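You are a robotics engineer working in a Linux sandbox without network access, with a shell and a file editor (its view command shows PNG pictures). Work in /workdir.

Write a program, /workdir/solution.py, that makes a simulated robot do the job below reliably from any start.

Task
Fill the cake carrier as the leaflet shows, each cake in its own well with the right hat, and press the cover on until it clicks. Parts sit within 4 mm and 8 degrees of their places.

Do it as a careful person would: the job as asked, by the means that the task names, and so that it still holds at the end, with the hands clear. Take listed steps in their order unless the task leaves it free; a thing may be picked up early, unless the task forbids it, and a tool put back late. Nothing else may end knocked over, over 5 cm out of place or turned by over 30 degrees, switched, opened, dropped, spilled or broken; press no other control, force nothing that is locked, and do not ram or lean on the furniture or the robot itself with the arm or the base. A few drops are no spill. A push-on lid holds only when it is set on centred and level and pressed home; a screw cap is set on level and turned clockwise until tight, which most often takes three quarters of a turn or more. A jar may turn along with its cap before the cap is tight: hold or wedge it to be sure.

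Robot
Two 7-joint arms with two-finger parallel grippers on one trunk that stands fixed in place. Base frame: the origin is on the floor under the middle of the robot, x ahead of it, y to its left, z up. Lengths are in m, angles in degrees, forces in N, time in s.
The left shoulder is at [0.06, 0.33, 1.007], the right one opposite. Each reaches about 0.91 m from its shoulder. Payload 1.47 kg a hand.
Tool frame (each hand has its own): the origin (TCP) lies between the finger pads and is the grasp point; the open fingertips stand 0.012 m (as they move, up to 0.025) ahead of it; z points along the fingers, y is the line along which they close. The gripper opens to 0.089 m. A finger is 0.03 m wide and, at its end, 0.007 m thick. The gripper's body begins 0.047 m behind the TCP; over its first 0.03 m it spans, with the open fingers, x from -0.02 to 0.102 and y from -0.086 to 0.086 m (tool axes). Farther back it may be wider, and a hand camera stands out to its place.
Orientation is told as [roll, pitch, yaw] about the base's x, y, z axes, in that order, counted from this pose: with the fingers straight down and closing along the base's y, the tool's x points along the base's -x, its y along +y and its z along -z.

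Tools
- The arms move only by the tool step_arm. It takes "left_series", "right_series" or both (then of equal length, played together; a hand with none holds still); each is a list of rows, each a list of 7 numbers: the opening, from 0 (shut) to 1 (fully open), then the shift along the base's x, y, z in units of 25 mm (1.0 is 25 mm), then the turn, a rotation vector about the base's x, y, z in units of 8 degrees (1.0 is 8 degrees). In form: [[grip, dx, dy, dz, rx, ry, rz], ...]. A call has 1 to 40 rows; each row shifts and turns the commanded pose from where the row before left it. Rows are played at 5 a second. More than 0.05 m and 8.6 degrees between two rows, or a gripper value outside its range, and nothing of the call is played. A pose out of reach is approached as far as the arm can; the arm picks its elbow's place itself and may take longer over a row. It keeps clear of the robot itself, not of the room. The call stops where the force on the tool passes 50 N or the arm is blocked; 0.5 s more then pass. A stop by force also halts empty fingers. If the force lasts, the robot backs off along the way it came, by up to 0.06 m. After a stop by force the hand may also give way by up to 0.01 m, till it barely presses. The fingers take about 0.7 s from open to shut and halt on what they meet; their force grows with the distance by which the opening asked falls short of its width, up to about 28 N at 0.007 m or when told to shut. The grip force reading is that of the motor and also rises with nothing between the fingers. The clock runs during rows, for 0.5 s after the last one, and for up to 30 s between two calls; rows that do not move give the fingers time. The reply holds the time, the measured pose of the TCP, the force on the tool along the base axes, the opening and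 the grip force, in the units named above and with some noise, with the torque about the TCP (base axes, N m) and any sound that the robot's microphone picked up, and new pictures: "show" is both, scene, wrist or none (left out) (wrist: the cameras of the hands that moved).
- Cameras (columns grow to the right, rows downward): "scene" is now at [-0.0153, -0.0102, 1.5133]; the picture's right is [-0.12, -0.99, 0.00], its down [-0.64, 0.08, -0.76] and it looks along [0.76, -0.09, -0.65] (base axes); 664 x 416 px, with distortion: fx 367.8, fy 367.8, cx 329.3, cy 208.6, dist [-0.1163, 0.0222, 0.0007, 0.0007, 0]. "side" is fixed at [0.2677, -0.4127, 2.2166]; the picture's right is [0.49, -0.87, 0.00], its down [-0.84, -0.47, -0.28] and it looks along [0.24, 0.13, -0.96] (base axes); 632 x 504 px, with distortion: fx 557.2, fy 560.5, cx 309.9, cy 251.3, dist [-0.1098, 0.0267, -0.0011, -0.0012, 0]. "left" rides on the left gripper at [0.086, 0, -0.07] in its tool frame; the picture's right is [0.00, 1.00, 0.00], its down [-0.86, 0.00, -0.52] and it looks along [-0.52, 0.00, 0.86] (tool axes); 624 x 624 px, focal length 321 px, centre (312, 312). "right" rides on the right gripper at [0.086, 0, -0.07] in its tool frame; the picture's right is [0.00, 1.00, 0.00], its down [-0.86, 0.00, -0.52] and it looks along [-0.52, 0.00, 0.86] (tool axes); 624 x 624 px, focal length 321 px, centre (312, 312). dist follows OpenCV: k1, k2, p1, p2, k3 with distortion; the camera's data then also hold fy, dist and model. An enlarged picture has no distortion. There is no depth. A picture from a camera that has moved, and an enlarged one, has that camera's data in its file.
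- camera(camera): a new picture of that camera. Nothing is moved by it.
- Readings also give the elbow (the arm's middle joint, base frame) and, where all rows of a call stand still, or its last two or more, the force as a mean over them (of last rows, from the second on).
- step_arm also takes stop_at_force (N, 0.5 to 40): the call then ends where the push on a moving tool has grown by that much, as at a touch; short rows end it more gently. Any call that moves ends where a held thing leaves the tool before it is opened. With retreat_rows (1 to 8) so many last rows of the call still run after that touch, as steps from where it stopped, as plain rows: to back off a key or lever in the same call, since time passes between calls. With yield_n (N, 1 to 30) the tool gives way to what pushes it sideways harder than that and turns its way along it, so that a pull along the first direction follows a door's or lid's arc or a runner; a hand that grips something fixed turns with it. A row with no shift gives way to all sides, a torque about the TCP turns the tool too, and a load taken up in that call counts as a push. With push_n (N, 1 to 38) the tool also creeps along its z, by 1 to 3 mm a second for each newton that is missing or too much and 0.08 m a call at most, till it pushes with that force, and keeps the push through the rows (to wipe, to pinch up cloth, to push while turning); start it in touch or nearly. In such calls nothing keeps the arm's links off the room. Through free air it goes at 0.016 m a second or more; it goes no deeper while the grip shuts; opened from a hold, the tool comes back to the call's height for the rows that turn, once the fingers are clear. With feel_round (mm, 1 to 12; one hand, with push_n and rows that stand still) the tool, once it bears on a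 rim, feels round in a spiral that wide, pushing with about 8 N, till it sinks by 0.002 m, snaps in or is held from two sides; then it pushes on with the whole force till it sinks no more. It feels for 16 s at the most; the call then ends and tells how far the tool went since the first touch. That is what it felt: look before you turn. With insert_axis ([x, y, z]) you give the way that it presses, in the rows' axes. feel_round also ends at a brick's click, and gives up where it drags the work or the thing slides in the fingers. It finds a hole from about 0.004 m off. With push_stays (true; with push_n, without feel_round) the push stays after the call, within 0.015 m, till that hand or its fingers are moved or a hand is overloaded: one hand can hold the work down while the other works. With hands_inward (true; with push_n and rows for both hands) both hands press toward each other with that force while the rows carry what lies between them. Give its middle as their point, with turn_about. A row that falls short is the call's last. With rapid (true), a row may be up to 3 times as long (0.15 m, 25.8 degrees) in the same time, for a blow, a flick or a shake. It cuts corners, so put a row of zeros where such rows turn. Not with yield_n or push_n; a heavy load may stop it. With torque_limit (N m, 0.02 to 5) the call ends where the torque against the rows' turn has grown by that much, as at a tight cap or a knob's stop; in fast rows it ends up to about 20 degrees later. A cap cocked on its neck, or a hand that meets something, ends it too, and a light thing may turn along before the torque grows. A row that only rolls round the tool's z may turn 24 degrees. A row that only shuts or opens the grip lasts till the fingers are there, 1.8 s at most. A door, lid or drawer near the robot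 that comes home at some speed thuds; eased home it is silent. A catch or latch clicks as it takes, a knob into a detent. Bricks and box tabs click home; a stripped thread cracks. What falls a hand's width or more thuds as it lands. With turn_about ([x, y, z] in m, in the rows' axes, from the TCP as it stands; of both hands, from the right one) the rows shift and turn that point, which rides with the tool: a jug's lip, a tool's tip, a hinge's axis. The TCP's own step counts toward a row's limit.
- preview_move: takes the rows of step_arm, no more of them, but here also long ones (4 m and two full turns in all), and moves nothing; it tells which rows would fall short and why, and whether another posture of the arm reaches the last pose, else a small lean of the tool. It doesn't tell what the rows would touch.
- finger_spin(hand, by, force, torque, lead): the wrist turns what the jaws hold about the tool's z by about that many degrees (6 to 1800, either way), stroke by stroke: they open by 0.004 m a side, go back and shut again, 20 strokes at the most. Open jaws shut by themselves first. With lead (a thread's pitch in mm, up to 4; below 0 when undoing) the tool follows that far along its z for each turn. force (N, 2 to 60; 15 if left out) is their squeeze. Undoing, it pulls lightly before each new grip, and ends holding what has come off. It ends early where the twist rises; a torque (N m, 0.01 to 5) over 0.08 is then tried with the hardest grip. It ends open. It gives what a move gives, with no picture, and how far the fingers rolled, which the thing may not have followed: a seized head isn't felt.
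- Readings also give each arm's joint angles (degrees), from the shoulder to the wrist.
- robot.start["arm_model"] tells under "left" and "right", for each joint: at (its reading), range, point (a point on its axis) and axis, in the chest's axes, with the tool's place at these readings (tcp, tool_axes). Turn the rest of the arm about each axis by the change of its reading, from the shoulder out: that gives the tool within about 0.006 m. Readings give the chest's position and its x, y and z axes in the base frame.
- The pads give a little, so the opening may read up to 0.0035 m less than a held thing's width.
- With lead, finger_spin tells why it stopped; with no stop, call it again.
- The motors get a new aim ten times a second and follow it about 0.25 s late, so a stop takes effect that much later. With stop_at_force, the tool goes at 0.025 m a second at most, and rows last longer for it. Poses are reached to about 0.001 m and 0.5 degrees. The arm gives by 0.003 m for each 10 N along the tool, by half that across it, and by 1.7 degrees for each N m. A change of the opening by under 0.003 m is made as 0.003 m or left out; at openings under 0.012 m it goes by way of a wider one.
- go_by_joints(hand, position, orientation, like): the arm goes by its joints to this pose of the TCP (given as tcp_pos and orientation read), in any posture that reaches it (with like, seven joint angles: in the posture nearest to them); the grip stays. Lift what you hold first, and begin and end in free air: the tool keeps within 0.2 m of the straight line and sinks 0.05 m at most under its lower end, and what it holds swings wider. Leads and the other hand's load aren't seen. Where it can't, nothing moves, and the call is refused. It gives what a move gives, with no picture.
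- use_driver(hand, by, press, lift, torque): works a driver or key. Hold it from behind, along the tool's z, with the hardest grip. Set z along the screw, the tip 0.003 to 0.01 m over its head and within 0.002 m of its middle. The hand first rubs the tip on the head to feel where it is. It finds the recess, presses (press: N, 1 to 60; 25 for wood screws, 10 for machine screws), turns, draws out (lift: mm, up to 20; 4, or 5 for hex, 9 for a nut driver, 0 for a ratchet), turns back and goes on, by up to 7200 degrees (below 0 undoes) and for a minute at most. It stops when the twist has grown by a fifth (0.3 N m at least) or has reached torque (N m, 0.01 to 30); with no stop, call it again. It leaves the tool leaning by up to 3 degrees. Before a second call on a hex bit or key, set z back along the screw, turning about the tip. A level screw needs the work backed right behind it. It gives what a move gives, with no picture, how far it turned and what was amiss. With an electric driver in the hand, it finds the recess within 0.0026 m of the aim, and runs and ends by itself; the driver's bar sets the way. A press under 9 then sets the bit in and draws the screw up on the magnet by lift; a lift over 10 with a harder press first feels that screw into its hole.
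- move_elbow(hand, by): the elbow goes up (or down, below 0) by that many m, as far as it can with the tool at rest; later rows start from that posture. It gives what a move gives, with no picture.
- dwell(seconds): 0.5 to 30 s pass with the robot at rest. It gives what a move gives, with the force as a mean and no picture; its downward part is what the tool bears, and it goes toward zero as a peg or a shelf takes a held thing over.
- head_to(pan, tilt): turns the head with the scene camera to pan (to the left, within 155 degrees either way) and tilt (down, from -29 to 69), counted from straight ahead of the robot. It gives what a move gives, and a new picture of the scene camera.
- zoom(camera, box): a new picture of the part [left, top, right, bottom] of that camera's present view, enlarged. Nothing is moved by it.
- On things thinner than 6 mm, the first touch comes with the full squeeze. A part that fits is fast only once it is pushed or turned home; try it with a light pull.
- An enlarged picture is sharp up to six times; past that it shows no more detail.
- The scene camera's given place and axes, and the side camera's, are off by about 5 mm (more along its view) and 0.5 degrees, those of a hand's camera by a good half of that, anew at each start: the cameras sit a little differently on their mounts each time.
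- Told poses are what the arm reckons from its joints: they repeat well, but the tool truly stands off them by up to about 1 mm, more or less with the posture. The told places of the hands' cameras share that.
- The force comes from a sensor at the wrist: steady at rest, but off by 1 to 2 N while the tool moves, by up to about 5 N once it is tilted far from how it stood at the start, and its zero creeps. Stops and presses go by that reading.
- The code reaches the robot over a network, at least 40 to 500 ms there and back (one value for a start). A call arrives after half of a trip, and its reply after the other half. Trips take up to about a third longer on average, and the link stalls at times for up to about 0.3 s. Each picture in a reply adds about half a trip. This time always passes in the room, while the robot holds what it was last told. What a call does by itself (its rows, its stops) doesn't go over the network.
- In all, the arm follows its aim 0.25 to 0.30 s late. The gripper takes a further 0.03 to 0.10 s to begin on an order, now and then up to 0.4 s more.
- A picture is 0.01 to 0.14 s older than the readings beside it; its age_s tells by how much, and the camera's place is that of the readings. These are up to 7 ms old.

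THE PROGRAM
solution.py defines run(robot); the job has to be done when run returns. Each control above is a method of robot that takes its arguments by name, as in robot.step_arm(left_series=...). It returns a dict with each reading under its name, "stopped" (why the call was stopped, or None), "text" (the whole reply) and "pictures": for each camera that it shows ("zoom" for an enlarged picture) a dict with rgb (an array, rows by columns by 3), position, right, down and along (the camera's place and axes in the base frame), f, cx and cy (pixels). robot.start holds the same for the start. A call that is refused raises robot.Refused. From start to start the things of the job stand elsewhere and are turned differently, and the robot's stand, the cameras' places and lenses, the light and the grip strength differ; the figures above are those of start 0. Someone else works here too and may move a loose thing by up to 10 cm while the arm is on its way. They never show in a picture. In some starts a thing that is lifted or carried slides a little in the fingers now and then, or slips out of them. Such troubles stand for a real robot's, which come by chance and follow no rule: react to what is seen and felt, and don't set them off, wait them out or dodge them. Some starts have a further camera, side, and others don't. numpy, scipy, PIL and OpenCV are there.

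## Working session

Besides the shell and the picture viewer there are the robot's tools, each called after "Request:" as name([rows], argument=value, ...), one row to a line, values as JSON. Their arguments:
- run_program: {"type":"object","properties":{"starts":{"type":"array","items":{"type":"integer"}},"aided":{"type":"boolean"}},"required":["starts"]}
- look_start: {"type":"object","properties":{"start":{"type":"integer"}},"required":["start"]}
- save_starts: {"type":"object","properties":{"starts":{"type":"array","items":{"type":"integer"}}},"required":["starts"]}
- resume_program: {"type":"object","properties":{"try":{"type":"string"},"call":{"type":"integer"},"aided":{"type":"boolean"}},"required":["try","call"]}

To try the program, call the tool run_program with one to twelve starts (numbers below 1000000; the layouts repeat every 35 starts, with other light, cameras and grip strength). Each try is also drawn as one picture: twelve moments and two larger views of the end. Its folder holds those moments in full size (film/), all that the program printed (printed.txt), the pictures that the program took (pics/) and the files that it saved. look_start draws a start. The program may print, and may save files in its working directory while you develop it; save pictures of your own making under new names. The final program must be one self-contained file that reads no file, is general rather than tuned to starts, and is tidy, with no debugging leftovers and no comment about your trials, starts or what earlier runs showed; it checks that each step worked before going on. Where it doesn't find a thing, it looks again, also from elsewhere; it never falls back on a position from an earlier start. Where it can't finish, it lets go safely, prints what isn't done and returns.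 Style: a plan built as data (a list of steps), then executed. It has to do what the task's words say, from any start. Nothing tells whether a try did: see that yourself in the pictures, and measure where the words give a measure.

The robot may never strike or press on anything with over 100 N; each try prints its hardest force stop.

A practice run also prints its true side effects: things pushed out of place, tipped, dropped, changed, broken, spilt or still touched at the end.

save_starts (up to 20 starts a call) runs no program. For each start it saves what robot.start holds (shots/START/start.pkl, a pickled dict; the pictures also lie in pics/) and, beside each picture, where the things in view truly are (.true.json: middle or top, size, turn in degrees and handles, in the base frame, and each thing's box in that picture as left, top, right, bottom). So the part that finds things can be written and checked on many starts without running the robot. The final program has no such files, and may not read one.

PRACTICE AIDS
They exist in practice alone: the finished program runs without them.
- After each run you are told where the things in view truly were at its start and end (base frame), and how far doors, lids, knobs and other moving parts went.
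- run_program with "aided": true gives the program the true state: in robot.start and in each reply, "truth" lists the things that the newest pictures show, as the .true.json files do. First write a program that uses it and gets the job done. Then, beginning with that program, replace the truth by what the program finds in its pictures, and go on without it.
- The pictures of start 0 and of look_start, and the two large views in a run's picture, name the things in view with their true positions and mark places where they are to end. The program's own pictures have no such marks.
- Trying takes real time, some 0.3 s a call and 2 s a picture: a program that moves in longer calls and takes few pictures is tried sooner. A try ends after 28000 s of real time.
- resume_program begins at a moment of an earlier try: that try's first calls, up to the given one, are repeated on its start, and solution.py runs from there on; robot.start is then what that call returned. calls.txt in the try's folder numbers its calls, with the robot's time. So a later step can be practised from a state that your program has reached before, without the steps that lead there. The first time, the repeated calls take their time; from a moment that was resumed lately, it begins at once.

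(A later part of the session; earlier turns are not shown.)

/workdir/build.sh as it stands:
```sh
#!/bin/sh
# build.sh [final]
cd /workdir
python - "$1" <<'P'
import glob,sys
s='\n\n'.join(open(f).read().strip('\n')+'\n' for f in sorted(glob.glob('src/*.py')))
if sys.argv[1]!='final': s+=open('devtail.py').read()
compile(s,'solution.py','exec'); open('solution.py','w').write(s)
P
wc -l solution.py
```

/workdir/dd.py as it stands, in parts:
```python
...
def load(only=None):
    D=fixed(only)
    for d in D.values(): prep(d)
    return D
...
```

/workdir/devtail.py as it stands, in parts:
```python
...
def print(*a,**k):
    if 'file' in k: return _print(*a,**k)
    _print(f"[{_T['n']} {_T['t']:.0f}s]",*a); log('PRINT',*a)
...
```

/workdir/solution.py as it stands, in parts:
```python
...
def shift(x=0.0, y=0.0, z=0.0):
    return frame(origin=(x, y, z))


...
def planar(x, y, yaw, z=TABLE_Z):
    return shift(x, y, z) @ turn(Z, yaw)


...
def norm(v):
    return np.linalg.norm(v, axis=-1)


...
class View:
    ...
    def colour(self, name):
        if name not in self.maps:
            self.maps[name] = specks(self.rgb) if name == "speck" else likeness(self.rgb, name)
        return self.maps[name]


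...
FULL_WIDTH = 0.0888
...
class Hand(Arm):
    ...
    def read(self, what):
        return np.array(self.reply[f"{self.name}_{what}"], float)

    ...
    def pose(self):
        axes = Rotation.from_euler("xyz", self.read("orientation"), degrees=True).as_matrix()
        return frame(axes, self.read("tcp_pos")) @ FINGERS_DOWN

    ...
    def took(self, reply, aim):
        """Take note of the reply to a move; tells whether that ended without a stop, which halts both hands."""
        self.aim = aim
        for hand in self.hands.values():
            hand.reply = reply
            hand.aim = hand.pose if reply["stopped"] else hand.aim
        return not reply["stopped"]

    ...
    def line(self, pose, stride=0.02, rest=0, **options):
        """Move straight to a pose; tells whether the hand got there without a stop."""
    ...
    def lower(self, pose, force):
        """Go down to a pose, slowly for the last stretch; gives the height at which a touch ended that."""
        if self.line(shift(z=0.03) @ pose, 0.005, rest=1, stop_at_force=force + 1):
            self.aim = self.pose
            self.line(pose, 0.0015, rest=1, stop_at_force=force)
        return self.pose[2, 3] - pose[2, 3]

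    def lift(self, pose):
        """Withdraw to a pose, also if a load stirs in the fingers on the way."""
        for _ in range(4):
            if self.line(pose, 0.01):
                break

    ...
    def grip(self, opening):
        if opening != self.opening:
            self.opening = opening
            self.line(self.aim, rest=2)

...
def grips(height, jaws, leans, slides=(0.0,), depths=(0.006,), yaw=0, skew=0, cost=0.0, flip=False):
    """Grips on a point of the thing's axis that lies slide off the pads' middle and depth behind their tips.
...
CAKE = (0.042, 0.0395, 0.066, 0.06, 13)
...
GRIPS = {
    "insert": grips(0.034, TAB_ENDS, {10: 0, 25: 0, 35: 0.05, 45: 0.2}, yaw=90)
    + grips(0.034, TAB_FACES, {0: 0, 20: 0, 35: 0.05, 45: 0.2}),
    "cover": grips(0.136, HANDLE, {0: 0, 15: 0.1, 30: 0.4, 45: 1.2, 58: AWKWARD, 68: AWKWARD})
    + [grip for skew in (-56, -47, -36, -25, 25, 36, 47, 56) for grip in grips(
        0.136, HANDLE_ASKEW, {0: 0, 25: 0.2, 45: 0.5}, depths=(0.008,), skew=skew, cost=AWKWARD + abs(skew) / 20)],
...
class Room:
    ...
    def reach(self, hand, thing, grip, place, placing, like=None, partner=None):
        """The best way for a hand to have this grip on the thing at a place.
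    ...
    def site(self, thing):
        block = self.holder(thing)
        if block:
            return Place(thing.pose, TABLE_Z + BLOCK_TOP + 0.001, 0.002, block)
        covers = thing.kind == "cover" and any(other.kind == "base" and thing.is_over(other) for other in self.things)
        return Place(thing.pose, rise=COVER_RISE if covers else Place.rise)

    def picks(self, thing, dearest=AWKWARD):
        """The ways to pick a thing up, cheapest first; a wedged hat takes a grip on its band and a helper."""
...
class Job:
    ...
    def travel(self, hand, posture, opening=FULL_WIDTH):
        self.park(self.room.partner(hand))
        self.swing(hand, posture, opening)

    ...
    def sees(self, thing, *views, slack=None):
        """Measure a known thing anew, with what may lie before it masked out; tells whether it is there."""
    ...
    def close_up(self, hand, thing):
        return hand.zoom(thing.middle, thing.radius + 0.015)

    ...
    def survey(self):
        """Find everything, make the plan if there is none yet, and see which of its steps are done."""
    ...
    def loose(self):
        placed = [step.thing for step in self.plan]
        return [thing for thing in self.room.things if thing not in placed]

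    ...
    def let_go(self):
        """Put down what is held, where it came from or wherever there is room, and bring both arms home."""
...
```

```bash
cd /workdir && for d in runs/044_start7* runs/037_* runs/039_* runs/040_*; do echo $d cake $(grep "hold True.*cake" $d/log.txt | awk '{w+=$(NF-1);f+=$NF;n++} END{if(n)printf "%.4f %.1f",w/n,f/n}') hat $(grep "hold True.*hat" $d/log.txt | awk '$(NF-1)>0.022{w+=$(NF-1);f+=$NF;n++} END{if(n)printf "%.4f %.1f",w/n,f/n}'); done; python - <<'E'
import pickle
d=pickle.load(open('/workdir/shots/0/start.pkl','rb')); print(d.keys()); print(d['text'][:1500] if 'text' in d else '')
E
```

```text
runs/044_start700 cake 0.0422 9.5 hat 0.0238 16.7
runs/044_start708 cake 0.0425 8.8 hat 0.0241 16.4
runs/044_start711 cake 0.0412 6.7 hat 0.0237 23.0
runs/044_start713 cake 0.0426 6.8 hat 0.0239 14.9
runs/037_start10 cake 0.0424 7.0 hat 0.0238 14.8
runs/037_start12 cake 0.0416 7.1 hat 0.0235 16.2
runs/037_start15 cake 0.0423 7.8 hat 0.0238 16.4
runs/037_start18 cake 0.0428 8.2 hat 0.0238 16.1
runs/037_start2 cake 0.0422 8.2 hat 0.0241 17.8
runs/037_start3 cake 0.0423 6.7 hat 0.0239 16.4
runs/037_start6 cake 0.0419 9.0 hat 0.0239 19.8
runs/037_start7 cake 0.0418 8.4 hat 0.0236 17.8
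runs/039_start20 cake 0.0424 8.8 hat 0.0241 16.4
runs/039_start21 cake 0.0423 6.8 hat 0.0237 15.7
runs/039_start22 cake 0.0420 7.3 hat 0.0238 16.2
runs/039_start23 cake 0.0425 6.9 hat 0.0238 15.3
runs/039_start24 cake 0.0425 8.0 hat 0.0239 16.0
runs/040_start12 cake 0.0423 6.5 hat 0.0236 16.4
runs/040_start20 cake 0.0425 8.7 hat 0.0240 17.2
runs/040_start21 cake 0.0423 6.6 hat 0.0238 15.9
runs/040_start22 cake 0.0421 7.1 hat 0.0238 16.1
runs/040_start23 cake 0.0425 7.2 hat 0.0238 15.3
runs/040_start24 cake 0.0425 8.3 hat 0.0240 16.3
dict_keys(['stopped', 'text', 'time_s', 'left_tcp_pos', 'left_orientation', 'left_contact_force', 'left_ft_torque', 'left_width', 'left_finger_force', 'left_joint angles', 'left_elbow', 'right_tcp_pos', 'right_orientation', 'right_contact_force', 'right_ft_torque', 'right_width', 'right_finger_force', 'right_joint angles', 'right_elbow', 'chest position', 'chest axes', 'head pan, tilt', 'pictures', 'arm_model'])
time_s: 0.0
left_tcp_pos: [0.3814, 0.0883, 1.0654]
left_orientation: [0.0, 0.0, 0.0]
left_contact_force: [0.0, 0.0, 0.0]
left_ft_torque: [0.0, 0.0, 0.0]
left_width: 0.0888
left_finger_force: 0.0
left_joint angles: [45.9, -15.1, -7.8, 116.3, -2.1, 78.7, -141.2]
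left_elbow: [0.0469, 0.3542, 1.303]
right_tcp_pos: [0.442, -0.3195, 1.021]
right_orientation: [-0.1, -0.1, 0.0]
right_contact_force: [0.0, 0.0, 0.0]
right_ft_torque: [0.0, 0.0, 0.0]
right_width: 0.0888
right_finger_force: 0.0
right_joint angles: [81.0, -46.9, -57.9, 124.0, -38.5, 86.6, -143.7]
right_elbow: [0.0729, -0.5299, 1.227]
chest position: [-0.0001, -0.0, 1.007]
chest axes: [[1.0, -0.0002, 0.0], [0.0002, 1.0, 0.0], [0.0, 0.0, 1.0]]
head pan, tilt: [-6.7, 40.5]
```

```bash
cd /workdir && cat > exp7.py <<'E'

def _exp(robot):
    job=Job(robot); job.survey(); room=job.room; R=np.random.default_rng(1)
    cakes=[t for t in job.loose() if t.kind=='cake']
    for th,V in zip(cakes,VARS):
        GRIPS['cake']=grips(0.029,CAKE,{V.get('lean',25):0},(V.get('slide',-0.002),),(0.006,))
        P=room.picks(th)
        if not P: print(V,'no pick'); continue
        r=P[0]; h=r.hand; job.travel(h,r.posture,r.grip.approach)
        if not job.sees(th,job.close_up(h,th)): continue
        c=th.middle; t=min((t for t in _T['truth'] if 'cake' in t['name']),key=lambda t:norm(c-t['centre'])); bottom=t['centre'][2]-.023
        th.pose=planar(*th.pose[:2,3],0,bottom)
        f=room.reach(h,th,r.grip,room.site(th),False,r.pose)
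        if f.cost==np.inf: continue
        h.line(shift(z=.08)@f.pose)
        if h.lower(f.pose,3)>.003: h.lift(shift(z=.08)@f.pose); continue
        ev=''; y=f.pose[:3,1]; x=np.cross(y,Z); n=0
        for k in range(V.get('n',16)):
            h.opening=V.get('from',66)/1000; h.line(h.aim,rest=1); h.line(shift(*(Z*V.get('dz',-1.5)+y*R.uniform(-1.5,1.5)+x*R.uniform(-1.5,1.5))/1000)@f.pose,rest=1)
            ok=True; F=[]
            for call in V['w']:
                rows=[[w/1000/FULL_WIDTH,0,0,dz/25,0,0,0] for w,dz in ((a if isinstance(a,tuple) else (a,0)) for a in call)]
                o=h.took(robot.step_arm(**{h.name+'_series':rows}),shift(z=sum(a[3] for a in rows)*.025)@h.aim); ok&=o; F.append(f"{h.read('finger_force'):.0f}"+('' if o else f"L({h.read('width')*1000:.1f})"))
            h.opening=rows[-1][0]*FULL_WIDTH
            ev+=' '+(F[-1] if ok and len(set(F))==1 else '/'.join(F)); n+=not ok
            if k==0: ev+=f"({h.read('width')*1000:.1f})"
            if n>=4 and ok: break
        print(th.colour[:3],t['centre'][:2],V,ev)
        h.grip(.066); h.lift(shift(z=.08)@f.pose)
    job.let_go()
_run=_exp
E
./build.sh && cat exp7.py >> solution.py && echo "VARS=[dict(w=[[w]*3,[w]*3]) for w in (47,45.5,44,38.5,37.5,36.5)]" >> solution.py
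```

```text
2058 solution.py
```

Request:
run_program(starts=[711], aided=true)

```text
start 711: the program ran to its end; ended at 652 s after 451 calls; force stops 0; side effects: pc cake4 broken; picture: runs/051_start711/film.png
truly, at the start (base frame, m): teal carrier base middle [0.715, -0.021, 0.751], turned -15.0 degrees; white six well insert middle [0.83, 0.293, 0.761], turned -89.0 degrees; lemon bite cake middle [0.622, 0.287, 0.767], turned -86.0 degrees; blue hat pick middle [0.527, -0.131, 0.751], turned -176.0 degrees; red velvet bite cake middle [0.527, 0.429, 0.765], turned -164.0 degrees; green hat pick middle [0.513, -0.344, 0.75], turned 154.0 degrees; chocolate bite cake middle [0.634, 0.377, 0.767], turned -19.0 degrees; pink hat pick middle [0.697, -0.185, 0.751], turned -83.0 degrees; chocolate bite cake middle [0.628, 0.2, 0.767], turned -86.0 degrees; pink hat pick middle [0.62, -0.586, 0.75], turned 179.0 degrees; red velvet bite cake middle [0.547, 0.193, 0.767], turned -86.0 degrees; green hat pick middle [0.552, 0.002, 0.75], turned -122.0 degrees; lemon bite cake middle [0.54, 0.281, 0.767], turned -86.0 degrees; blue hat pick middle [0.539, -0.359, 0.76], turned -105.0 degrees; clear carrier cover middle [0.769, -0.419, 0.811], turned -102.0 degrees; pick block middle [0.58, -0.323, 0.752], turned -90.0 degrees
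truly, at the end (base frame, m): teal carrier base middle [0.715, -0.021, 0.751], turned -15.0 degrees; white six well insert middle [0.83, 0.293, 0.761], turned -89.0 degrees; lemon bite cake middle [0.63, 0.286, 0.767], turned -89.0 degrees; blue hat pick middle [0.527, -0.131, 0.751], turned -176.0 degrees; red velvet bite cake middle [0.53, 0.43, 0.765], turned -172.0 degrees; green hat pick middle [0.513, -0.344, 0.75], turned 154.0 degrees; chocolate bite cake middle [0.64, 0.379, 0.767], turned -24.0 degrees; pink hat pick middle [0.697, -0.185, 0.751], turned -83.0 degrees; chocolate bite cake middle [0.636, 0.197, 0.767], turned -82.0 degrees; pink hat pick middle [0.62, -0.586, 0.75], turned 179.0 degrees; red velvet bite cake middle [0.554, 0.193, 0.767], turned -82.0 degrees; green hat pick middle [0.552, 0.002, 0.75], turned -122.0 degrees; lemon bite cake middle [0.546, 0.283, 0.767], turned -78.0 degrees; blue hat pick middle [0.539, -0.359, 0.76], turned -105.0 degrees; clear carrier cover middle [0.769, -0.419, 0.811], turned -102.0 degrees; pick block middle [0.58, -0.323, 0.752], turned -90.0 degrees
[119 183s] cho [0.634, 0.377] {'w': [[47, 47, 47], [47, 47, 47]]}  2/1(47.7) 2 2/1 1 3L(48.8)/2 2 2 2/1 1/2 1/2 1 2 2L(48.0)/0 2 4L(48.3)/2 0L(49.6)/1
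[191 278s] cho [0.628, 0.2] {'w': [[45.5, 45.5, 45.5], [45.5, 45.5, 45.5]]}  3/2(46.7) 3 3 7L(47.7)/3 2 2 6L(46.7)/2 2 2 3 4 2 3/2 4L(48.3)/3 2/3 4/3
[231 334s] lem [0.622, 0.287] {'w': [[44, 44, 44], [44, 44, 44]]}  6L(45.1)/4L(46.1)(46.1) 5/6 5 6L(45.6)/3 5L(44.8)/4 9L(46.4)/2 1L(47.2)/3 2
[303 440s] lem [0.54, 0.281] {'w': [[38.5, 38.5, 38.5], [38.5, 38.5, 38.5]]}  8/7(40.8) 8 8/9 8/7 7 8/7 7/8 8 8/7 8 8 8 8 7 8 10/8
[375 538s] red [0.547, 0.193] {'w': [[37.5, 37.5, 37.5], [37.5, 37.5, 37.5]]}  8(40.0) 10/11L(39.7) 9L(39.7)/1L(40.8) 4 5/6 3 3 3 4 5 3 4 4L(39.2)/3 3 3 3/4
[447 644s] red [0.527, 0.43] {'w': [[36.5, 36.5, 36.5], [36.5, 36.5, 36.5]]}  10(39.2) 9 9/8 9 10/9 9 8/9 9/8 8/9 9 9/8 8 9 9 9 8/9
calls 451 sim 652s real 793s cpu 22s mem 299
```

```bash
cd /workdir && cp /tmp/final_v1.py solution.py
```

```text
(no output)
```

```bash
cd /workdir; for f in runs/03[2345]*/log.txt; do echo "== $f $(grep -o 'side effects[^\n]*' $(dirname $f)/*.txt 2>/dev/null | head -1)"; sed -n '/RESULT/,$p' $f | grep -v "LET GO\|RESULT\|route" | cut -c1-190; done; ls runs/035*/ | head
```

```text
== runs/033_start0/log.txt 
== runs/033_start3/log.txt 
== runs/033_start6/log.txt 
== runs/033_start7/log.txt 
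== runs/034_start6/log.txt 
A fast3
  0.0 5.2/4 5.2/5 5.2/5 5.2/4 z3
  1.1 3.6/0 3.6/0 3.6/0 3.6/0 z0
  2.2 3.9/3L3(2.0s) 3.9/3 3.9/2 3.9/2 z0
  3.3 4.6/2 4.6/3 4.6/3 4.6/3 z1
  4.4 3.9/5L3(2.7s) 3.6/3 3.6/3 3.6/3 z-0
  5.5 4.6/5L3(1.9s) 3.9/3 3.9/3 3.9/3 z0
B fast1
  0.3 3.9/3 4.6/3 4.6/3 4.6/3 z2
  1.4 3.2/0 3.2/0 3.2/0 3.2/0 z0
  2.5 3.9/2 3.9/2 3.9/3 3.9/3 z1
  3.6 4.6/3 4.6/4 4.6/4 4.6/3 z2
  4.7 3.6/3 3.6/3 3.6/3 3.6/3 z0
  5.0 4.6/4 4.9/4 4.9/4 4.9/4 z2
C fast10
  0.6 5.2/7L6(2.0s) 4.6/4 4.6/4 4.6/3 z1
  1.7 2.9/0 2.9/0 2.9/0 2.9/0 z0
  2.0 3.9/5 3.9/6 3.9/6 3.9/5 z3
  3.1 5.9/1L6(2.1s) 5.2/4L1(1.2s) 4.6/2 4.6/3 z0
  4.2 3.9/4 3.9/4 3.9/5 3.9/4 z2
  5.3 4.6/3 4.6/3 4.6/2 4.6/3 z2
D slow3
  0.1 3.2/16 5.2/4 5.2/4 5.2/4 5.2/4 z0
  1.2 6.5/0 3.2/0 3.2/0 3.2/0 3.2/0 z0
  2.3 7.2/1 4.6/5L3(1.7s) 3.6/3 3.6/3 3.6/2 z1
  3.4 6.5/3 3.9/3 3.9/3 3.9/4 3.9/4 z0
  4.5 6.9/1 5.2/6L3(1.6s) 3.9/3 3.9/2 3.9/3 z-0
  5.6 5.9/2 3.6/4 3.6/3 3.6/4 3.6/4 z1
E slow1
  0.4 6.5/3 4.9/5L1(1.9s) 3.9/4 3.9/3 3.9/3 z0
  1.5 5.9/0 3.2/0 3.2/0 3.2/0 3.2/0 z0
  2.6 7.2/1 3.9/4L1(1.7s) 3.6/2 3.6/3 3.6/3 z1
  3.7 5.9/1 5.2/6L1(1.7s) 4.6/3 4.6/3 4.6/3 z0
  4.0 2.9/16 3.6/8 4.9/8L1(1.1s) 4.9/6L1(1.2s) 3.9/4 z0
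  5.1 7.2/2 5.5/2L1(1.9s) 3.6/4 3.6/3 3.6/4 z0
F slow10
  0.7 6.5/3 5.2/6L7(2.0s) 3.9/3 3.9/3 3.9/4 z1
  1.0 6.5/0 3.6/0 3.6/0 3.6/0 3.6/0 z0
  2.1 5.5/4 3.9/9L7(2.0s) 4.9/10L1(1.1s) 4.9/9L1(1.7s) 4.6/8L1(1.5s) z0
  3.2 6.5/3 4.9/4L6(1.9s) 4.6/2 4.6/3 4.6/2 z-0
  4.3 6.9/3 6.5/2L7(2.0s) 3.9/5 3.6/4 3.9/4 z1
  5.4 6.5/2 3.6/4 3.6/4 3.6/4 3.6/4 z3
G air3
  0.2 7.2/3L4(2.3s) 3.9/5L3(2.1s) 3.6/3 3.6/3 3.6/3 z0
  1.3 6.5/0 3.2/0 3.2/0 3.2/0 3.2/0 z0
  2.4 6.9/1 3.2/4 3.2/3 3.2/4 3.2/3 z-0
  3.5 6.9/1 3.6/4 3.6/3 3.6/4 3.6/3 z-0
  4.6 5.9/2 6.5/2L3(2.0s) 5.2/6L1(1.3s) 4.6/3 4.6/3 z0
  5.7 6.9/1 3.2/4 3.2/4 3.2/4 3.2/4 z-0
H ramp
  0.5 5.9/1L6(2.3s) 5.9/8L1(1.1s) 3.6/4 3.6/4 z2
  1.6 2.9/0 2.9/0 2.9/0 2.9/0 z0
  2.7 1.9/4 2.2/5 2.2/4 2.2/5 z3
  3.0 4.9/6L6(2.6s) 4.6/4 4.6/4 4.6/3 z-0
  4.1 2.2/6 2.2/6 2.2/6 2.2/6 z2
  5.2 4.6/4L6(2.5s) 3.9/3 3.9/3 3.9/3 z1
== runs/034_start7/log.txt 
A fast3
  0.0 5.1/4 5.1/5 5.1/4 5.1/5 z3
  1.1 4.4/4 4.4/5 4.4/5 4.4/4 z2
  2.2 4.4/3 4.4/3 4.0/2 4.0/3 z1
  3.3 4.4/4 4.9/4 4.4/4 4.4/4 z2
  4.4 4.4/3 4.4/3 4.4/4 4.4/3 z0
  5.5 4.4/4 4.9/4 4.9/4 4.9/4 z1
B fast1
  0.3 3.6/12 6.4/8L1(2.0s) 4.4/2 4.4/3 z1
  1.4 3.6/10 3.1/11 4.0/4 3.6/3 z0
  2.5 4.4/3 4.0/2 4.0/3 4.0/3 z-0
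  3.6 4.0/4 4.0/3 4.0/3 4.0/3 z2
  4.7 4.4/4 4.4/3 4.4/3 4.4/4 z2
  5.0 4.9/4 4.9/4 4.9/4 4.9/5 z3
C fast10
  0.6 4.0/3 4.0/3 4.0/3 4.0/3 z2
  1.7 4.0/3 4.0/3 4.0/3 4.0/3 z1
  2.0 4.9/6 4.9/5 4.9/5 4.9/5 z2
  3.1 4.4/4 4.4/4 4.4/4 4.4/4 z2
  4.2 4.0/4 4.0/4 4.0/4 4.0/5 z2
  5.3 4.4/4 4.4/4 4.4/4 4.4/4 z2
D slow3
  0.1 7.5/3L3(2.5s) 6.4/7L3(2.5s) 6.0/7L1(1.2s) 4.9/4 4.9/3 z1
  1.2 6.9/3 6.0/6L3(2.2s) 4.0/4 4.0/4 4.0/4 z1
  2.3 6.0/2 3.1/4 3.1/4 3.1/4 3.1/4 z2
  3.4 6.4/2 4.9/8L3(2.1s) 3.6/4 3.6/4 3.6/4 z1
  4.5 7.3/1L3(2.4s) 4.4/7L3(2.2s) 4.4/3 4.4/4 4.4/3 z1
  5.6 7.3/2 4.4/3L3(1.9s) 4.0/2 4.0/2 4.0/2 z-0
E slow1
  0.4 7.3/3L3(2.8s) 3.1/11 4.4/3 4.4/3 4.4/3 z0
  1.5 7.3/1 4.4/4L1(2.2s) 4.0/3 4.0/3 4.0/3 z1
  2.6 6.0/2 3.1/4 3.1/4 3.1/4 3.1/3 z1
  3.7 2.5/14 3.1/4 3.1/4 3.1/4 3.1/4 z0
  4.0 7.5/2L3(2.4s) 4.9/6L1(2.4s) 4.9/3 4.9/4 4.9/3 z1
  5.1 7.5/5L3(2.5s) 4.9/4 4.9/3 4.9/4 4.9/4 z0
F slow10
  0.7 7.3/1 4.9/4L6(2.1s) 4.4/2 4.4/3 4.4/3 z0
  1.0 6.4/8 4.9/4 4.9/4 4.9/5 4.9/4 z1
  2.1 9.9/0L3(2.4s) 4.0/7L5(1.8s) 3.1/4 3.1/3 3.1/4 z1
  3.2 7.5/1L3(2.5s) 5.5/7L6(2.1s) 4.0/4 4.0/4 4.0/4 z1
  4.3 7.5/3L3(2.4s) 4.0/4 4.0/4 4.0/4 4.0/4 z1
  5.4 5.5/3 4.4/4 4.4/4 4.4/4 4.4/4 z2
G air3
  0.2 6.4/2 4.0/4 4.0/4 4.0/4 4.0/4 z-1
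  1.3 7.3/2 11.3/2L3(2.2s) 4.0/3 4.0/3 4.0/3 z1
  2.4 6.0/2 3.1/4 3.1/4 3.1/4 3.1/4 z-1
  3.5 6.9/1 4.9/6L3(2.3s) 3.6/3 3.6/4 3.6/4 z1
  4.6 6.9/2 4.9/4L3(2.1s) 4.4/4L1(1.1s) 3.6/3 3.6/3 z0
  5.7 6.9/0L4(2.5s) 4.4/4L3(2.0s) 4.0/3 4.0/3 4.0/3 z-0
H ramp
  0.5 5.1/6L6(2.6s) 4.0/2 4.0/3 4.0/2 z0
  1.6 4.9/4L6(2.8s) 4.0/2 4.0/3 4.0/3 z-0
  2.7 2.5/5 2.5/5 2.5/5 2.5/5 z2
  3.0 4.0/5 4.0/5 4.0/5 4.0/5 z2
  4.1 6.9/9L6(2.9s) 6.0/7L1(1.4s) 4.9/3 4.9/3 z0
  5.2 4.4/5 4.0/5 4.0/4 4.0/4 z2
== runs/035_start2/log.txt 
39.5 lemon cake [0.54 0.11] q0.91 3.0/9 3.0/9 3.0/9 3.3/9 3.0/8 3.0/8 3.0/9 2.6/9 2.3/8 2.3/8 2.6/7 2.3/8 2.3/7 2.6/7 q0.93
40.3 lemon cake [0.45 0.12] q0.94 2.5/7 2.9/7 2.5/8 2.9/7 2.5/8 2.9/8 2.5/8 2.5/8 2.5/7 2.5/8 2.5/8 2.9/8 2.2/6L 2.2/6 q0.93
41 chocolate cake [0.74 0.27] q0.91 2.6/7 2.2/8 2.6/6 2.2/6 1.8/5LL 2.2/6 1.5/3 1.5/3 1.5/3L 1.5/4 1.1/4 1.5/4 1.5/3 0.8/4 q0.91
41.5 chocolate cake [ 0.55 -0.01] q0.91 1.7/5 1.7/5 1.7/5 1.7/5 1.3/5 1.3/5 1.7/5 1.7/6 1.7/5 1.7/5 1.7/4 1.3/5 1.3/6 1.3/5 q0.91
42 red velvet cake [0.52 0.33] q0.86 1.2/5 1.2/5 1.6/5 1.6/5 1.6/5 1.6/5 1.6/5 1.2/5 1.6/5 1.6/5 1.6/5 1.6/5 1.6/5 1.6/5 q0.85
43 red velvet cake [0.42 0.04] q0.83 1.6/4 1.3/5 1.6/5 0.9/3 0.9/3 0.9/3 1.3/3 1.3/2 1.3/3 1.3/3 1.3/2 1.3/3 1.3/3 0.9/2 q0.81
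== runs/035_start3/log.txt 
39.5 lemon cake [0.57 0.23] q0.93 2.5/7 2.8/7 2.5/6 2.5/7 2.5/7 2.5/7 2.5/7 2.5/7 2.5/6 2.5/7 2.5/7 2.5/7 2.5/7 2.5/6 q0.91
40.3 lemon cake [0.44 0.23] q0.99 2.6/6 2.6/6 2.6/6 2.6/6 2.6/6 2.6/6 2.6/6 2.6/5 2.0/6 2.0/6 2.0/6 2.6/6 2.0/6 2.0/6 q0.98
41 chocolate cake [0.57 0.14] q0.89 2.5/5 2.2/5 2.2/5 2.2/5 2.2/6 2.2/5 1.9/6 1.9/6 1.9/6 2.2/4 2.2/5 1.9/6 1.9/6 1.9/5 q0.89
41.5 chocolate cake [0.59 0.44] q0.89 2.0/5 2.0/5 2.0/5 2.0/6 2.0/5 2.0/6 2.0/5 1.7/5 1.7/5 1.7/5 1.7/6 1.7/4 1.7/5 1.7/5 q0.92
42 red velvet cake [0.46 0.37] q0.92 2.1/4 1.5/4 2.1/4 1.5/5 2.1/4 1.5/4 2.1/4 1.5/4 2.1/4 1.5/4 2.1/4 1.5/4 2.1/4 1.5/5 q0.92
43 red velvet cake [0.46 0.16] q0.92 1.4/4 1.7/3 1.7/3 1.4/4 1.7/4 1.7/4 1.4/4 1.4/3 1.7/4 1.1/4 1.4/3 1.7/3 1.1/4 1.4/3 q0.97
== runs/035_start6/log.txt 
39.5 red velvet cake [ 0.49 -0.03] q0.82 2.1/9 2.4/9 2.4/8 2.4/8 2.1/9 2.4/8 2.4/8 2.1/9 2.4/9 2.1/9 2.4/8 2.4/8 2.4/8 2.4/8 q0.81
40.3 red velvet cake [0.5  0.21] q0.94 1.9/8 1.9/8 1.9/9 1.9/9 1.9/9 1.9/9 1.9/9 1.9/9 1.9/9 1.9/9 1.9/9 2.6/7 1.9/9 1.6/8 q0.95
41 lemon cake [0.52 0.13] q0.98 2.2/7 2.2/5 2.2/5L 1.9/3 2.2/8LL 0.9/4L 1.2/3L 1.2/4 1.2/3 0.9/4 2.6/6LL 1.2/3L 1.2/4 1.2/3 q0.72
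41.5 lemon cake [0.6  0.13] q0.91 1.4/4 1.7/4 2.1/4 0.7/4 3.4/8LL 3.1/7L 1.4/4 1.7/4 1.7/3 1.4/4 1.4/4 1.7/3 0.7/4 5.0/7LL q0.80
42 chocolate cake [0.6  0.04] q0.84 1.6/6 1.6/7 1.6/7 1.6/7 1.2/6 1.6/7 1.9/5 1.6/6 1.9/5 1.6/6 1.6/5L 1.6/4L 0.9/5 0.9/5 q0.79
43 chocolate cake [0.61 0.21] q0.87 -0.1/0 -0.1/0 -0.1/0 -0.1/0 -0.1/0 -0.1/0 -0.1/0 -0.1/0 -0.1/0 -0.1/0 -0.1/0 -0.1/0 -0.1/0 -0.1/0 q0.06
== runs/035_start7/log.txt 
39.5 lemon cake [0.58 0.35] q0.93 3.4/7 3.0/9 3.0/7 2.5/8 2.5/8 2.5/8 2.5/8 3.0/8 3.0/8 2.5/9 3.0/8 2.5/9 3.0/8 3.0/9 q0.95
40.3 red velvet cake [0.51 0.23] q0.95 2.2/8 2.6/7 2.2/8 2.2/8 2.2/8 2.2/7 1.7/8 2.6/7 2.2/8 1.7/8 1.7/8 1.7/8 1.7/7 1.7/7 q0.94
41 red velvet cake [0.49 0.42] q0.94 1.9/6 0.6/3L 1.0/3 1.0/3 1.0/3 1.0/3 1.0/3 1.0/3 1.0/3 1.0/3 1.0/3 1.0/2 1.0/3 1.0/3 q0.72
41.5 chocolate cake [0.6  0.52] q0.92 2.5/6 2.1/6 2.1/5 2.1/7 2.1/7 2.1/6 2.1/6 2.5/6 2.1/6 2.1/7 2.1/6 2.5/6 2.5/6 2.1/6 q0.90
42 chocolate cake [0.58 0.28] q0.91 2.0/5 2.0/5 2.0/5 1.6/5 2.0/6 2.0/5 2.0/6 2.0/6 2.0/6 2.0/5 1.6/6 2.0/6 2.0/5 2.0/5 q0.94
43 lemon cake [0.51 0.33] q0.92 1.0/2L 0.6/3 1.4/2 1.0/2 1.0/2 1.0/3 1.4/2L 1.0/3 1.0/3 1.0/3 0.1/3 1.0/2 1.0/3 1.0/2 q0.86
runs/035_start2/:
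calls.txt
film
film.png
log.txt
pics
printed.txt
solution.py
v
```

```bash
cd /workdir && for f in runs/036*/log.txt; do echo "== $f"; sed -n '/RESULT/,$p' $f | grep -v "LET GO\|RESULT\|route" | cut -c1-170; done; cat runs/033_start7/printed.txt | cut -c1-260 | head -20
```

```text
== runs/036_start0/log.txt
(37, 4) chocolate cake [0.61 0.14] q0.91 0 0 0 0 0 0 0 0 0 0 q0.01
(38, 2) red velvet cake [0.51 0.33] q0.91 10 11 11 10 12 10 8 7 8 7 q0.95
(39, 0) lemon cake [0.53 0.24] q0.94 10 10 9 10 9 9 10 9 10 9 q0.95
(43.5, 1) lemon cake [0.63 0.23] q0.94 4 3L 3 3 3 4 4 3 4 4L 4 3 4 4 3 4 4 3 4 9LL 4 3 4 3 3 5 4 4 4 4 q0.94
(43.5, 3) red velvet cake [0.5  0.13] q0.88 5 4 4L 4 4 4 4 4 4 4 4 3 4 4 3 4 4 5 4 8L 4 4 3 5 4 4L 4 5 4 4 q0.90
(43.5, 5) chocolate cake [0.61 0.32] q0.94 5 4 4L 4 4 4 4 3 4 3 3 3 3 3 3L 3 3 6LL 4 4 3 6LL 3 4 3 4L 3 3 3 3L q0.97
53 L........L.....
57 .....L.........
66 ............L.L
76 ...L...x..L....
move .L......L..xLL.
off ....x.........L
== runs/036_start12/log.txt
(37, 4) chocolate cake [0.63 0.18] q0.92 10 9 8 10 8 10 10 9 9 9 q0.89
(38, 2) red velvet cake [0.48 0.35] q0.90 8 8 8 8 8 7 8 7 8 7 q0.90
(39, 0) lemon cake [0.48 0.26] q0.92 7 8 8 7 8 7 8 7 8 9 q0.90
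(43.5, 1) lemon cake [0.6  0.29] q0.87 3L 3 3 4 3 4L 3 3 2 3L 3 3 3 2L 3 3 3L 3 3 3 3L 3 3 3 3 3 3 7LL 3 3 q0.91
(43.5, 3) red velvet cake [0.51 0.18] q0.91 4 4 2L 3 2 2 2 2 2 3 3 2 3 2 2 2 2L 2 3 2 2 2 2 2 2 2 2 2L 2 2 q0.76
(43.5, 5) chocolate cake [0.6  0.42] q0.82 4 4L 3 4 4 4 2L 2 3 3 4 3 3 3 2 3 3 2 2 2 3 2 3 3 3 3 2 2 2 3 q0.76
53 ...........L...
57 L....L.L.......
66 L.LLL..........
76 ...............
move .LL............
off .........LL....
== runs/036_start6/log.txt
(37, 4) chocolate cake [0.61 0.22] q0.93 12 11 11 11 12 11 12 12 11 11 q0.85
(38, 2) red velvet cake [0.5  0.21] q0.92 11 10 10 10 9 9 10 9 10 9 q0.93
(39, 0) lemon cake [0.6  0.13] q0.91 10 10 10 10 10 10 10 8 9 10 q0.96
(43.5, 1) lemon cake [0.52 0.13] q0.92 2L 3 2 3 3 3 3 3 2 7L 3 3 3 3 3 3 3 3 3 3 3 3 2L 2 3 3 3 2 3 2 q0.89
(43.5, 3) red velvet cake [ 0.49 -0.04] q0.89 7LL 3 4 3 4L 3L 3 3 3 3 3L 3 3 3 2 3 2 3 3 3 3 3 2 3 3 8L 3 3 3 3L q0.80
(43.5, 5) chocolate cake [0.6  0.04] q0.86 4L 4L 3 4 7LL 3 3 3 2 3 2 3 2 3L 3 3 3 3 3 2 2 2 2 2 3 2 3 7LL 3 3 q0.78
53 ...L..L..L..L.L
57 L.........L....
66 .........L.....
76 .....L.........
move .L...L....L....
off .....L....L....
== runs/036_start7/log.txt
(37, 4) lemon cake [0.58 0.35] q0.96 11 12 11 11 9 10 10 10 10 10 q0.89
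(38, 2) red velvet cake [0.49 0.42] q0.89 10 10 10 9 10 8 9 8 9 9 q0.94
(39, 0) chocolate cake [0.58 0.28] q0.93 9 9 9 9 8 8 8 8 9 9 q0.93
(43.5, 1) chocolate cake [0.6  0.52] q0.93 4 4 4 3 4 4 4 4 4 3 3L 3 3 3 3 7LL 3 3 4 6LL 3L 3 3 2 3 2L 3 3L 3 3L q0.87
(43.5, 3) red velvet cake [0.51 0.23] q0.91 4 4 4L 5 4 4 4 4 3 4 4 4L 4 3 3 3 4 3 4 3 6 3 4L 3 3 3 3 6LL 7LL 3 q0.91
(43.5, 5) lemon cake [0.5  0.33] q0.94 4 3 4 4 4 4 4 3 4 3 4 4 3 4 4 4 4 4 4 4 4 3 4 4L 4 3L 3 3L 3 3L q0.91
53 ..L.L.........L
57 .....L.........
66 ...LL...L.....L
76 ...L...x.L...L.
move .x....L........
off .L..L....L....L
lemon [0.505 0.334 0.768] 0.043   c3.9 q0.96 w44.9 F3.8 | c0.2L < the lemon cake missed> | c2.6 q0.82 w44.0 F2.2 | c2.4 q0.88 w43.6 F1.9 | c6.7L q0.84 <ped out of the fingers> | c2.5 q0.69 w44.0 F2.8 |
lemon [0.586 0.351 0.769] 0.043 slow  c9.8L q0.93 w43.6 F0.9 | c3.5L q0.86 w44.4 F3.0 | c1.0 q0.87 w44.9 F3.0 | c3.2L q0.86 w43.6 F2.6 | c5.6L q0.83 w44.0 F3.0 | c4.2L q0.92 w43.6 F2.6 |
red velvet [0.508 0.228 0.77 ] 0.0415   c5.2 q0.99 w43.1 F5.7 | c6.0 q0.98 w42.9 F6.4 | c5.1 q0.93 w43.1 F5.4 | c5.8 q0.96 w43.6 F5.4 |
red velvet [0.487 0.42  0.768] 0.0415 slow  c6.1 q0.94 w43.1 F5.2 | c5.3 q0.93 w43.1 F5.2 | c6.1 q0.95 w43.1 F6.2 | c4.4 q0.98 w43.6 F4.7 |
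chocolate [0.577 0.275 0.77 ] 0.04   c6.6 q0.87 w42.0 F6.8 | c6.6 q0.87 w42.9 F6.4 | c7.8 q0.92 w42.5 F7.4 |
chocolate [0.599 0.523 0.768] 0.04 slow  c6.6 q0.85 w42.5 F6.0 | c8.4L q0.88 w41.6 F3.9 | c7.7L q0.76 w40.7 F3.5 |
calls 434 sim 1072s real 1038s cpu 29s mem 293
```

```bash
cd /workdir && for d in runs/044_start7* runs/037_start{6,7,2,12,10}; do echo $d hat $(grep "hold True.*hat" $d/log.txt | awk '{printf "%.1f/%.0f ",$(NF-1)*1000,$NF}'); echo "    cake" $(grep "hold True.*cake" $d/log.txt | awk '{printf "%.1f/%.1f ",$(NF-1)*1000,$NF}'); done
```

```text
runs/044_start700 hat 23.7/16 24.4/18 23.7/16 23.7/16 23.7/16 23.7/16 23.7/16 24.4/21 23.7/16 23.7/16
    cake 42.4/9.4 42.1/10.4 42.1/8.8 42.1/10.2 42.1/9.4 42.4/9.1
runs/044_start708 hat 24.2/17 23.8/17 24.2/16 23.8/16 24.6/17 23.8/16 2.3/24 24.2/16 24.2/17 23.8/16
    cake 42.5/9.6 42.5/8.4 42.5/9.3 42.1/9.5 42.5/7.8 42.9/8.0
runs/044_start711 hat 23.7/23 23.7/21 23.7/23 23.7/23 23.7/21 23.7/24 24.0/26 23.7/22 23.7/24
    cake 41.3/7.6 41.3/7.3 40.8/7.0 41.3/5.6 41.3/7.6 41.3/6.5 41.3/7.0 40.8/4.9
runs/044_start713 hat 24.0/16 24.0/16 23.6/13 23.6/13 23.6/15 23.6/15 23.6/15 24.4/15 24.4/16 24.0/14 24.0/14 2.4/24 24.4/16
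    cake 42.8/6.4 42.4/6.9 42.8/7.2 42.4/6.6 42.4/6.9 42.8/6.6
runs/037_start6 hat 24.1/21 23.8/18 23.8/17 24.4/22 23.1/26 24.4/21 23.8/17 23.8/17 24.4/21 23.8/17
    cake 41.9/8.5 42.2/8.7 41.9/9.9 41.6/8.8 42.2/9.1 41.9/9.2
runs/037_start7 hat 24.4/21 23.5/19 24.0/17 23.5/17 23.5/17 23.5/17 23.5/19 23.5/16 23.5/17 23.5/19
    cake 42.0/8.8 42.0/8.2 41.6/8.1 42.0/8.1 41.6/8.6 41.6/8.4
runs/037_start2 hat 23.8/16 23.8/16 24.1/17 23.8/17 24.1/17 23.8/19 24.5/21 24.1/17 2.5/24 24.1/17 24.5/22 24.1/17
    cake 42.1/7.5 41.8/7.9 42.1/8.4 42.1/8.3 42.5/8.2 42.5/8.7
runs/037_start12 hat 23.5/16 23.5/16 23.5/16 23.5/16
    cake 41.5/6.3 42.2/7.5 41.5/7.4 41.5/6.6 41.5/7.1 41.5/7.7
runs/037_start10 hat 23.9/14 23.9/14 24.4/15 23.5/16 23.9/16 23.9/14 23.9/14 24.4/16 23.5/14 23.5/15 23.5/16
    cake 42.0/7.2 42.8/7.5 42.4/6.9 42.8/6.6 42.0/6.7 42.4/6.8
```

```bash
cd /workdir && ./build.sh && cat exp7.py >> solution.py && echo "VARS=[dict(w=[[38.5]*3,[38.5]*2],lean=l,n=14) for l in (10,25,10,25,25,10)]" >> solution.py
```

```text
2058 solution.py
```

Request:
run_program(starts=[711], aided=true)

```text
start 711: the program ran to its end; ended at 572 s after 391 calls; force stops 0; side effects: pc cake1 broken; pc cake2 broken; pc cake4 broken; pc cake5 broken; picture: runs/052_start711/film.png
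truly, at the start (base frame, m): teal carrier base middle [0.715, -0.021, 0.751], turned -15.0 degrees; white six well insert middle [0.83, 0.293, 0.761], turned -89.0 degrees; lemon bite cake middle [0.622, 0.287, 0.767], turned -86.0 degrees; blue hat pick middle [0.527, -0.131, 0.751], turned -176.0 degrees; red velvet bite cake middle [0.527, 0.429, 0.765], turned -164.0 degrees; green hat pick middle [0.513, -0.344, 0.75], turned 154.0 degrees; chocolate bite cake middle [0.634, 0.377, 0.767], turned -19.0 degrees; pink hat pick middle [0.697, -0.185, 0.751], turned -83.0 degrees; chocolate bite cake middle [0.628, 0.2, 0.767], turned -86.0 degrees; pink hat pick middle [0.62, -0.586, 0.75], turned 179.0 degrees; red velvet bite cake middle [0.547, 0.193, 0.767], turned -86.0 degrees; green hat pick middle [0.552, 0.002, 0.75], turned -122.0 degrees; lemon bite cake middle [0.54, 0.281, 0.767], turned -86.0 degrees; blue hat pick middle [0.539, -0.359, 0.76], turned -105.0 degrees; clear carrier cover middle [0.769, -0.419, 0.811], turned -102.0 degrees; pick block middle [0.58, -0.323, 0.752], turned -90.0 degrees
truly, at the end (base frame, m): teal carrier base middle [0.715, -0.021, 0.751], turned -15.0 degrees; white six well insert middle [0.83, 0.293, 0.761], turned -89.0 degrees; lemon bite cake middle [0.625, 0.286, 0.767], turned -89.0 degrees; blue hat pick middle [0.527, -0.131, 0.751], turned -176.0 degrees; red velvet bite cake middle [0.53, 0.428, 0.765], turned -173.0 degrees; green hat pick middle [0.513, -0.344, 0.75], turned 154.0 degrees; chocolate bite cake middle [0.636, 0.38, 0.767], turned -14.0 degrees; pink hat pick middle [0.697, -0.185, 0.751], turned -83.0 degrees; chocolate bite cake middle [0.635, 0.197, 0.767], turned -83.0 degrees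; pink hat pick middle [0.62, -0.586, 0.75], turned 179.0 degrees; red velvet bite cake middle [0.551, 0.193, 0.767], turned -83.0 degrees; green hat pick middle [0.552, 0.002, 0.75], turned -122.0 degrees; lemon bite cake middle [0.547, 0.281, 0.767], turned -88.0 degrees; blue hat pick middle [0.539, -0.359, 0.76], turned -105.0 degrees; clear carrier cover middle [0.769, -0.419, 0.811], turned -102.0 degrees; pick block middle [0.58, -0.323, 0.752], turned -90.0 degrees
[91 150s] cho [0.634, 0.377] {'w': [[38.5, 38.5, 38.5], [38.5, 38.5]], 'lean': 10, 'n': 14}  10/8(40.3) 8 12L(41.3)/4L(41.3) 8/11L(41.6) 3 6 6L(40.8)/7L(40.3) 2L(39.2)/2L(41.6) 3
[155 240s] cho [0.628, 0.2] {'w': [[38.5, 38.5, 38.5], [38.5, 38.5]], 'lean': 25, 'n': 14}  8(41.6) 7 8/9 8 9/8 9/8 8 8 8/9 8 8 8 8 8/9
[219 332s] lem [0.622, 0.287] {'w': [[38.5, 38.5, 38.5], [38.5, 38.5]], 'lean': 10, 'n': 14}  9(41.3) 8 4/8 8 8/7 8 10/9 8 8 8 8 8 8/7 8
[259 388s] lem [0.54, 0.281] {'w': [[38.5, 38.5, 38.5], [38.5, 38.5]], 'lean': 25, 'n': 14}  9L(40.3)/10L(40.8)(40.8) 4/3 5L(40.3)/3 3 4L(40.0)/3 5L(39.7)/4 9L(40.3)/9L(41.3) 5
[323 475s] red [0.547, 0.193] {'w': [[38.5, 38.5, 38.5], [38.5, 38.5]], 'lean': 25, 'n': 14}  6(41.3) 7 7 8/7 7L(40.8)/7L(41.6) 5 3 6/5 3 4 5 3 2 3/2
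[387 564s] red [0.527, 0.43] {'w': [[38.5, 38.5, 38.5], [38.5, 38.5]], 'lean': 10, 'n': 14}  9/8(41.3) 10/7 8 9/7 7/8 7 4L(39.2)/4 4 2/3 3 3 4 5L(40.8)/9L(41.6) 4
calls 391 sim 572s real 805s cpu 22s mem 299
```

```bash
cd /workdir && cp /tmp/final_v1.py solution.py
```

```text
(no output)
```

```bash
cd /workdir && cat > exp8.py <<'E'

def _exp(robot):
    job=Job(robot); job.survey(); room=job.room; R=np.random.default_rng(1); tally={}
    cakes=[t for t in job.loose() if t.kind=='cake']
    for i,th in enumerate(cakes):
        W=WS[i]; GRIPS['cake']=grips(0.028,CAKE,{25:0,10:.3},(-0.002,),(0.006,))
        P=room.picks(th)
        if not P: continue
        r=P[0]; h=r.hand; job.travel(h,r.posture,r.grip.approach)
        if not job.sees(th,job.close_up(h,th)): continue
        q0=th.share; f=room.reach(h,th,r.grip,room.site(th),False,r.pose)
        if f.cost==np.inf: continue
        h.line(shift(z=.08)@f.pose)
        if h.lower(f.pose,3)>.003: h.lift(shift(z=.08)@f.pose); continue
        ev=''; y=f.pose[:3,1]; x=np.cross(y,Z); E=[]; F=[]
        for k in range(12):
            v=(58,66,80,'dn')[k%4]
            h.opening=(66 if v=='dn' else v)/1000; h.line(h.aim,rest=1); at=shift(*(y*R.uniform(-1.5,1.5)+x*R.uniform(-1.5,1.5))/1000)@f.pose; h.line(at,rest=1)
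            h.opening=W/1000
            ok=h.line(shift(z=-.0015)@h.aim,.0005,rest=1) if v=='dn' else h.line(h.aim,rest=2)
            c='.' if ok else 'L'
            for _ in range(4):
                if not ok: ok=h.line(h.aim,rest=3); c+='' if ok else '+'
            if not h.line(shift(z=.012)@at,.01): c+='^'
            E.append(h.read('width')*1000-W); F.append(h.read('finger_force')); ev+=c; tally[v]=tally.get(v,'')+c
            if k==1 and max(F)<.7: ev+=' absent'; break
            if not h.line(at,.004): c+='v'; ev+='v'; h.line(at,.004)
        h.grip(.066); h.lift(shift(z=.08)@f.pose); job.sees(th,job.close_up(h,th))
        print(th.colour[:3],W,ev,f'e{min(E):.1f}/{np.median(E):.1f} F{min(F):.1f}/{np.median(F):.1f} last{np.mean(F[-3:]):.1f} q{q0:.2f}>{th.share:.2f}')
    print({k:v.count('L') for k,v in tally.items()})
    job.let_go()
_run=_exp
E
./build.sh && cat exp8.py >> solution.py && echo "WS=[45,46,46,45,45,46]" >> solution.py
```

```text
2058 solution.py
```

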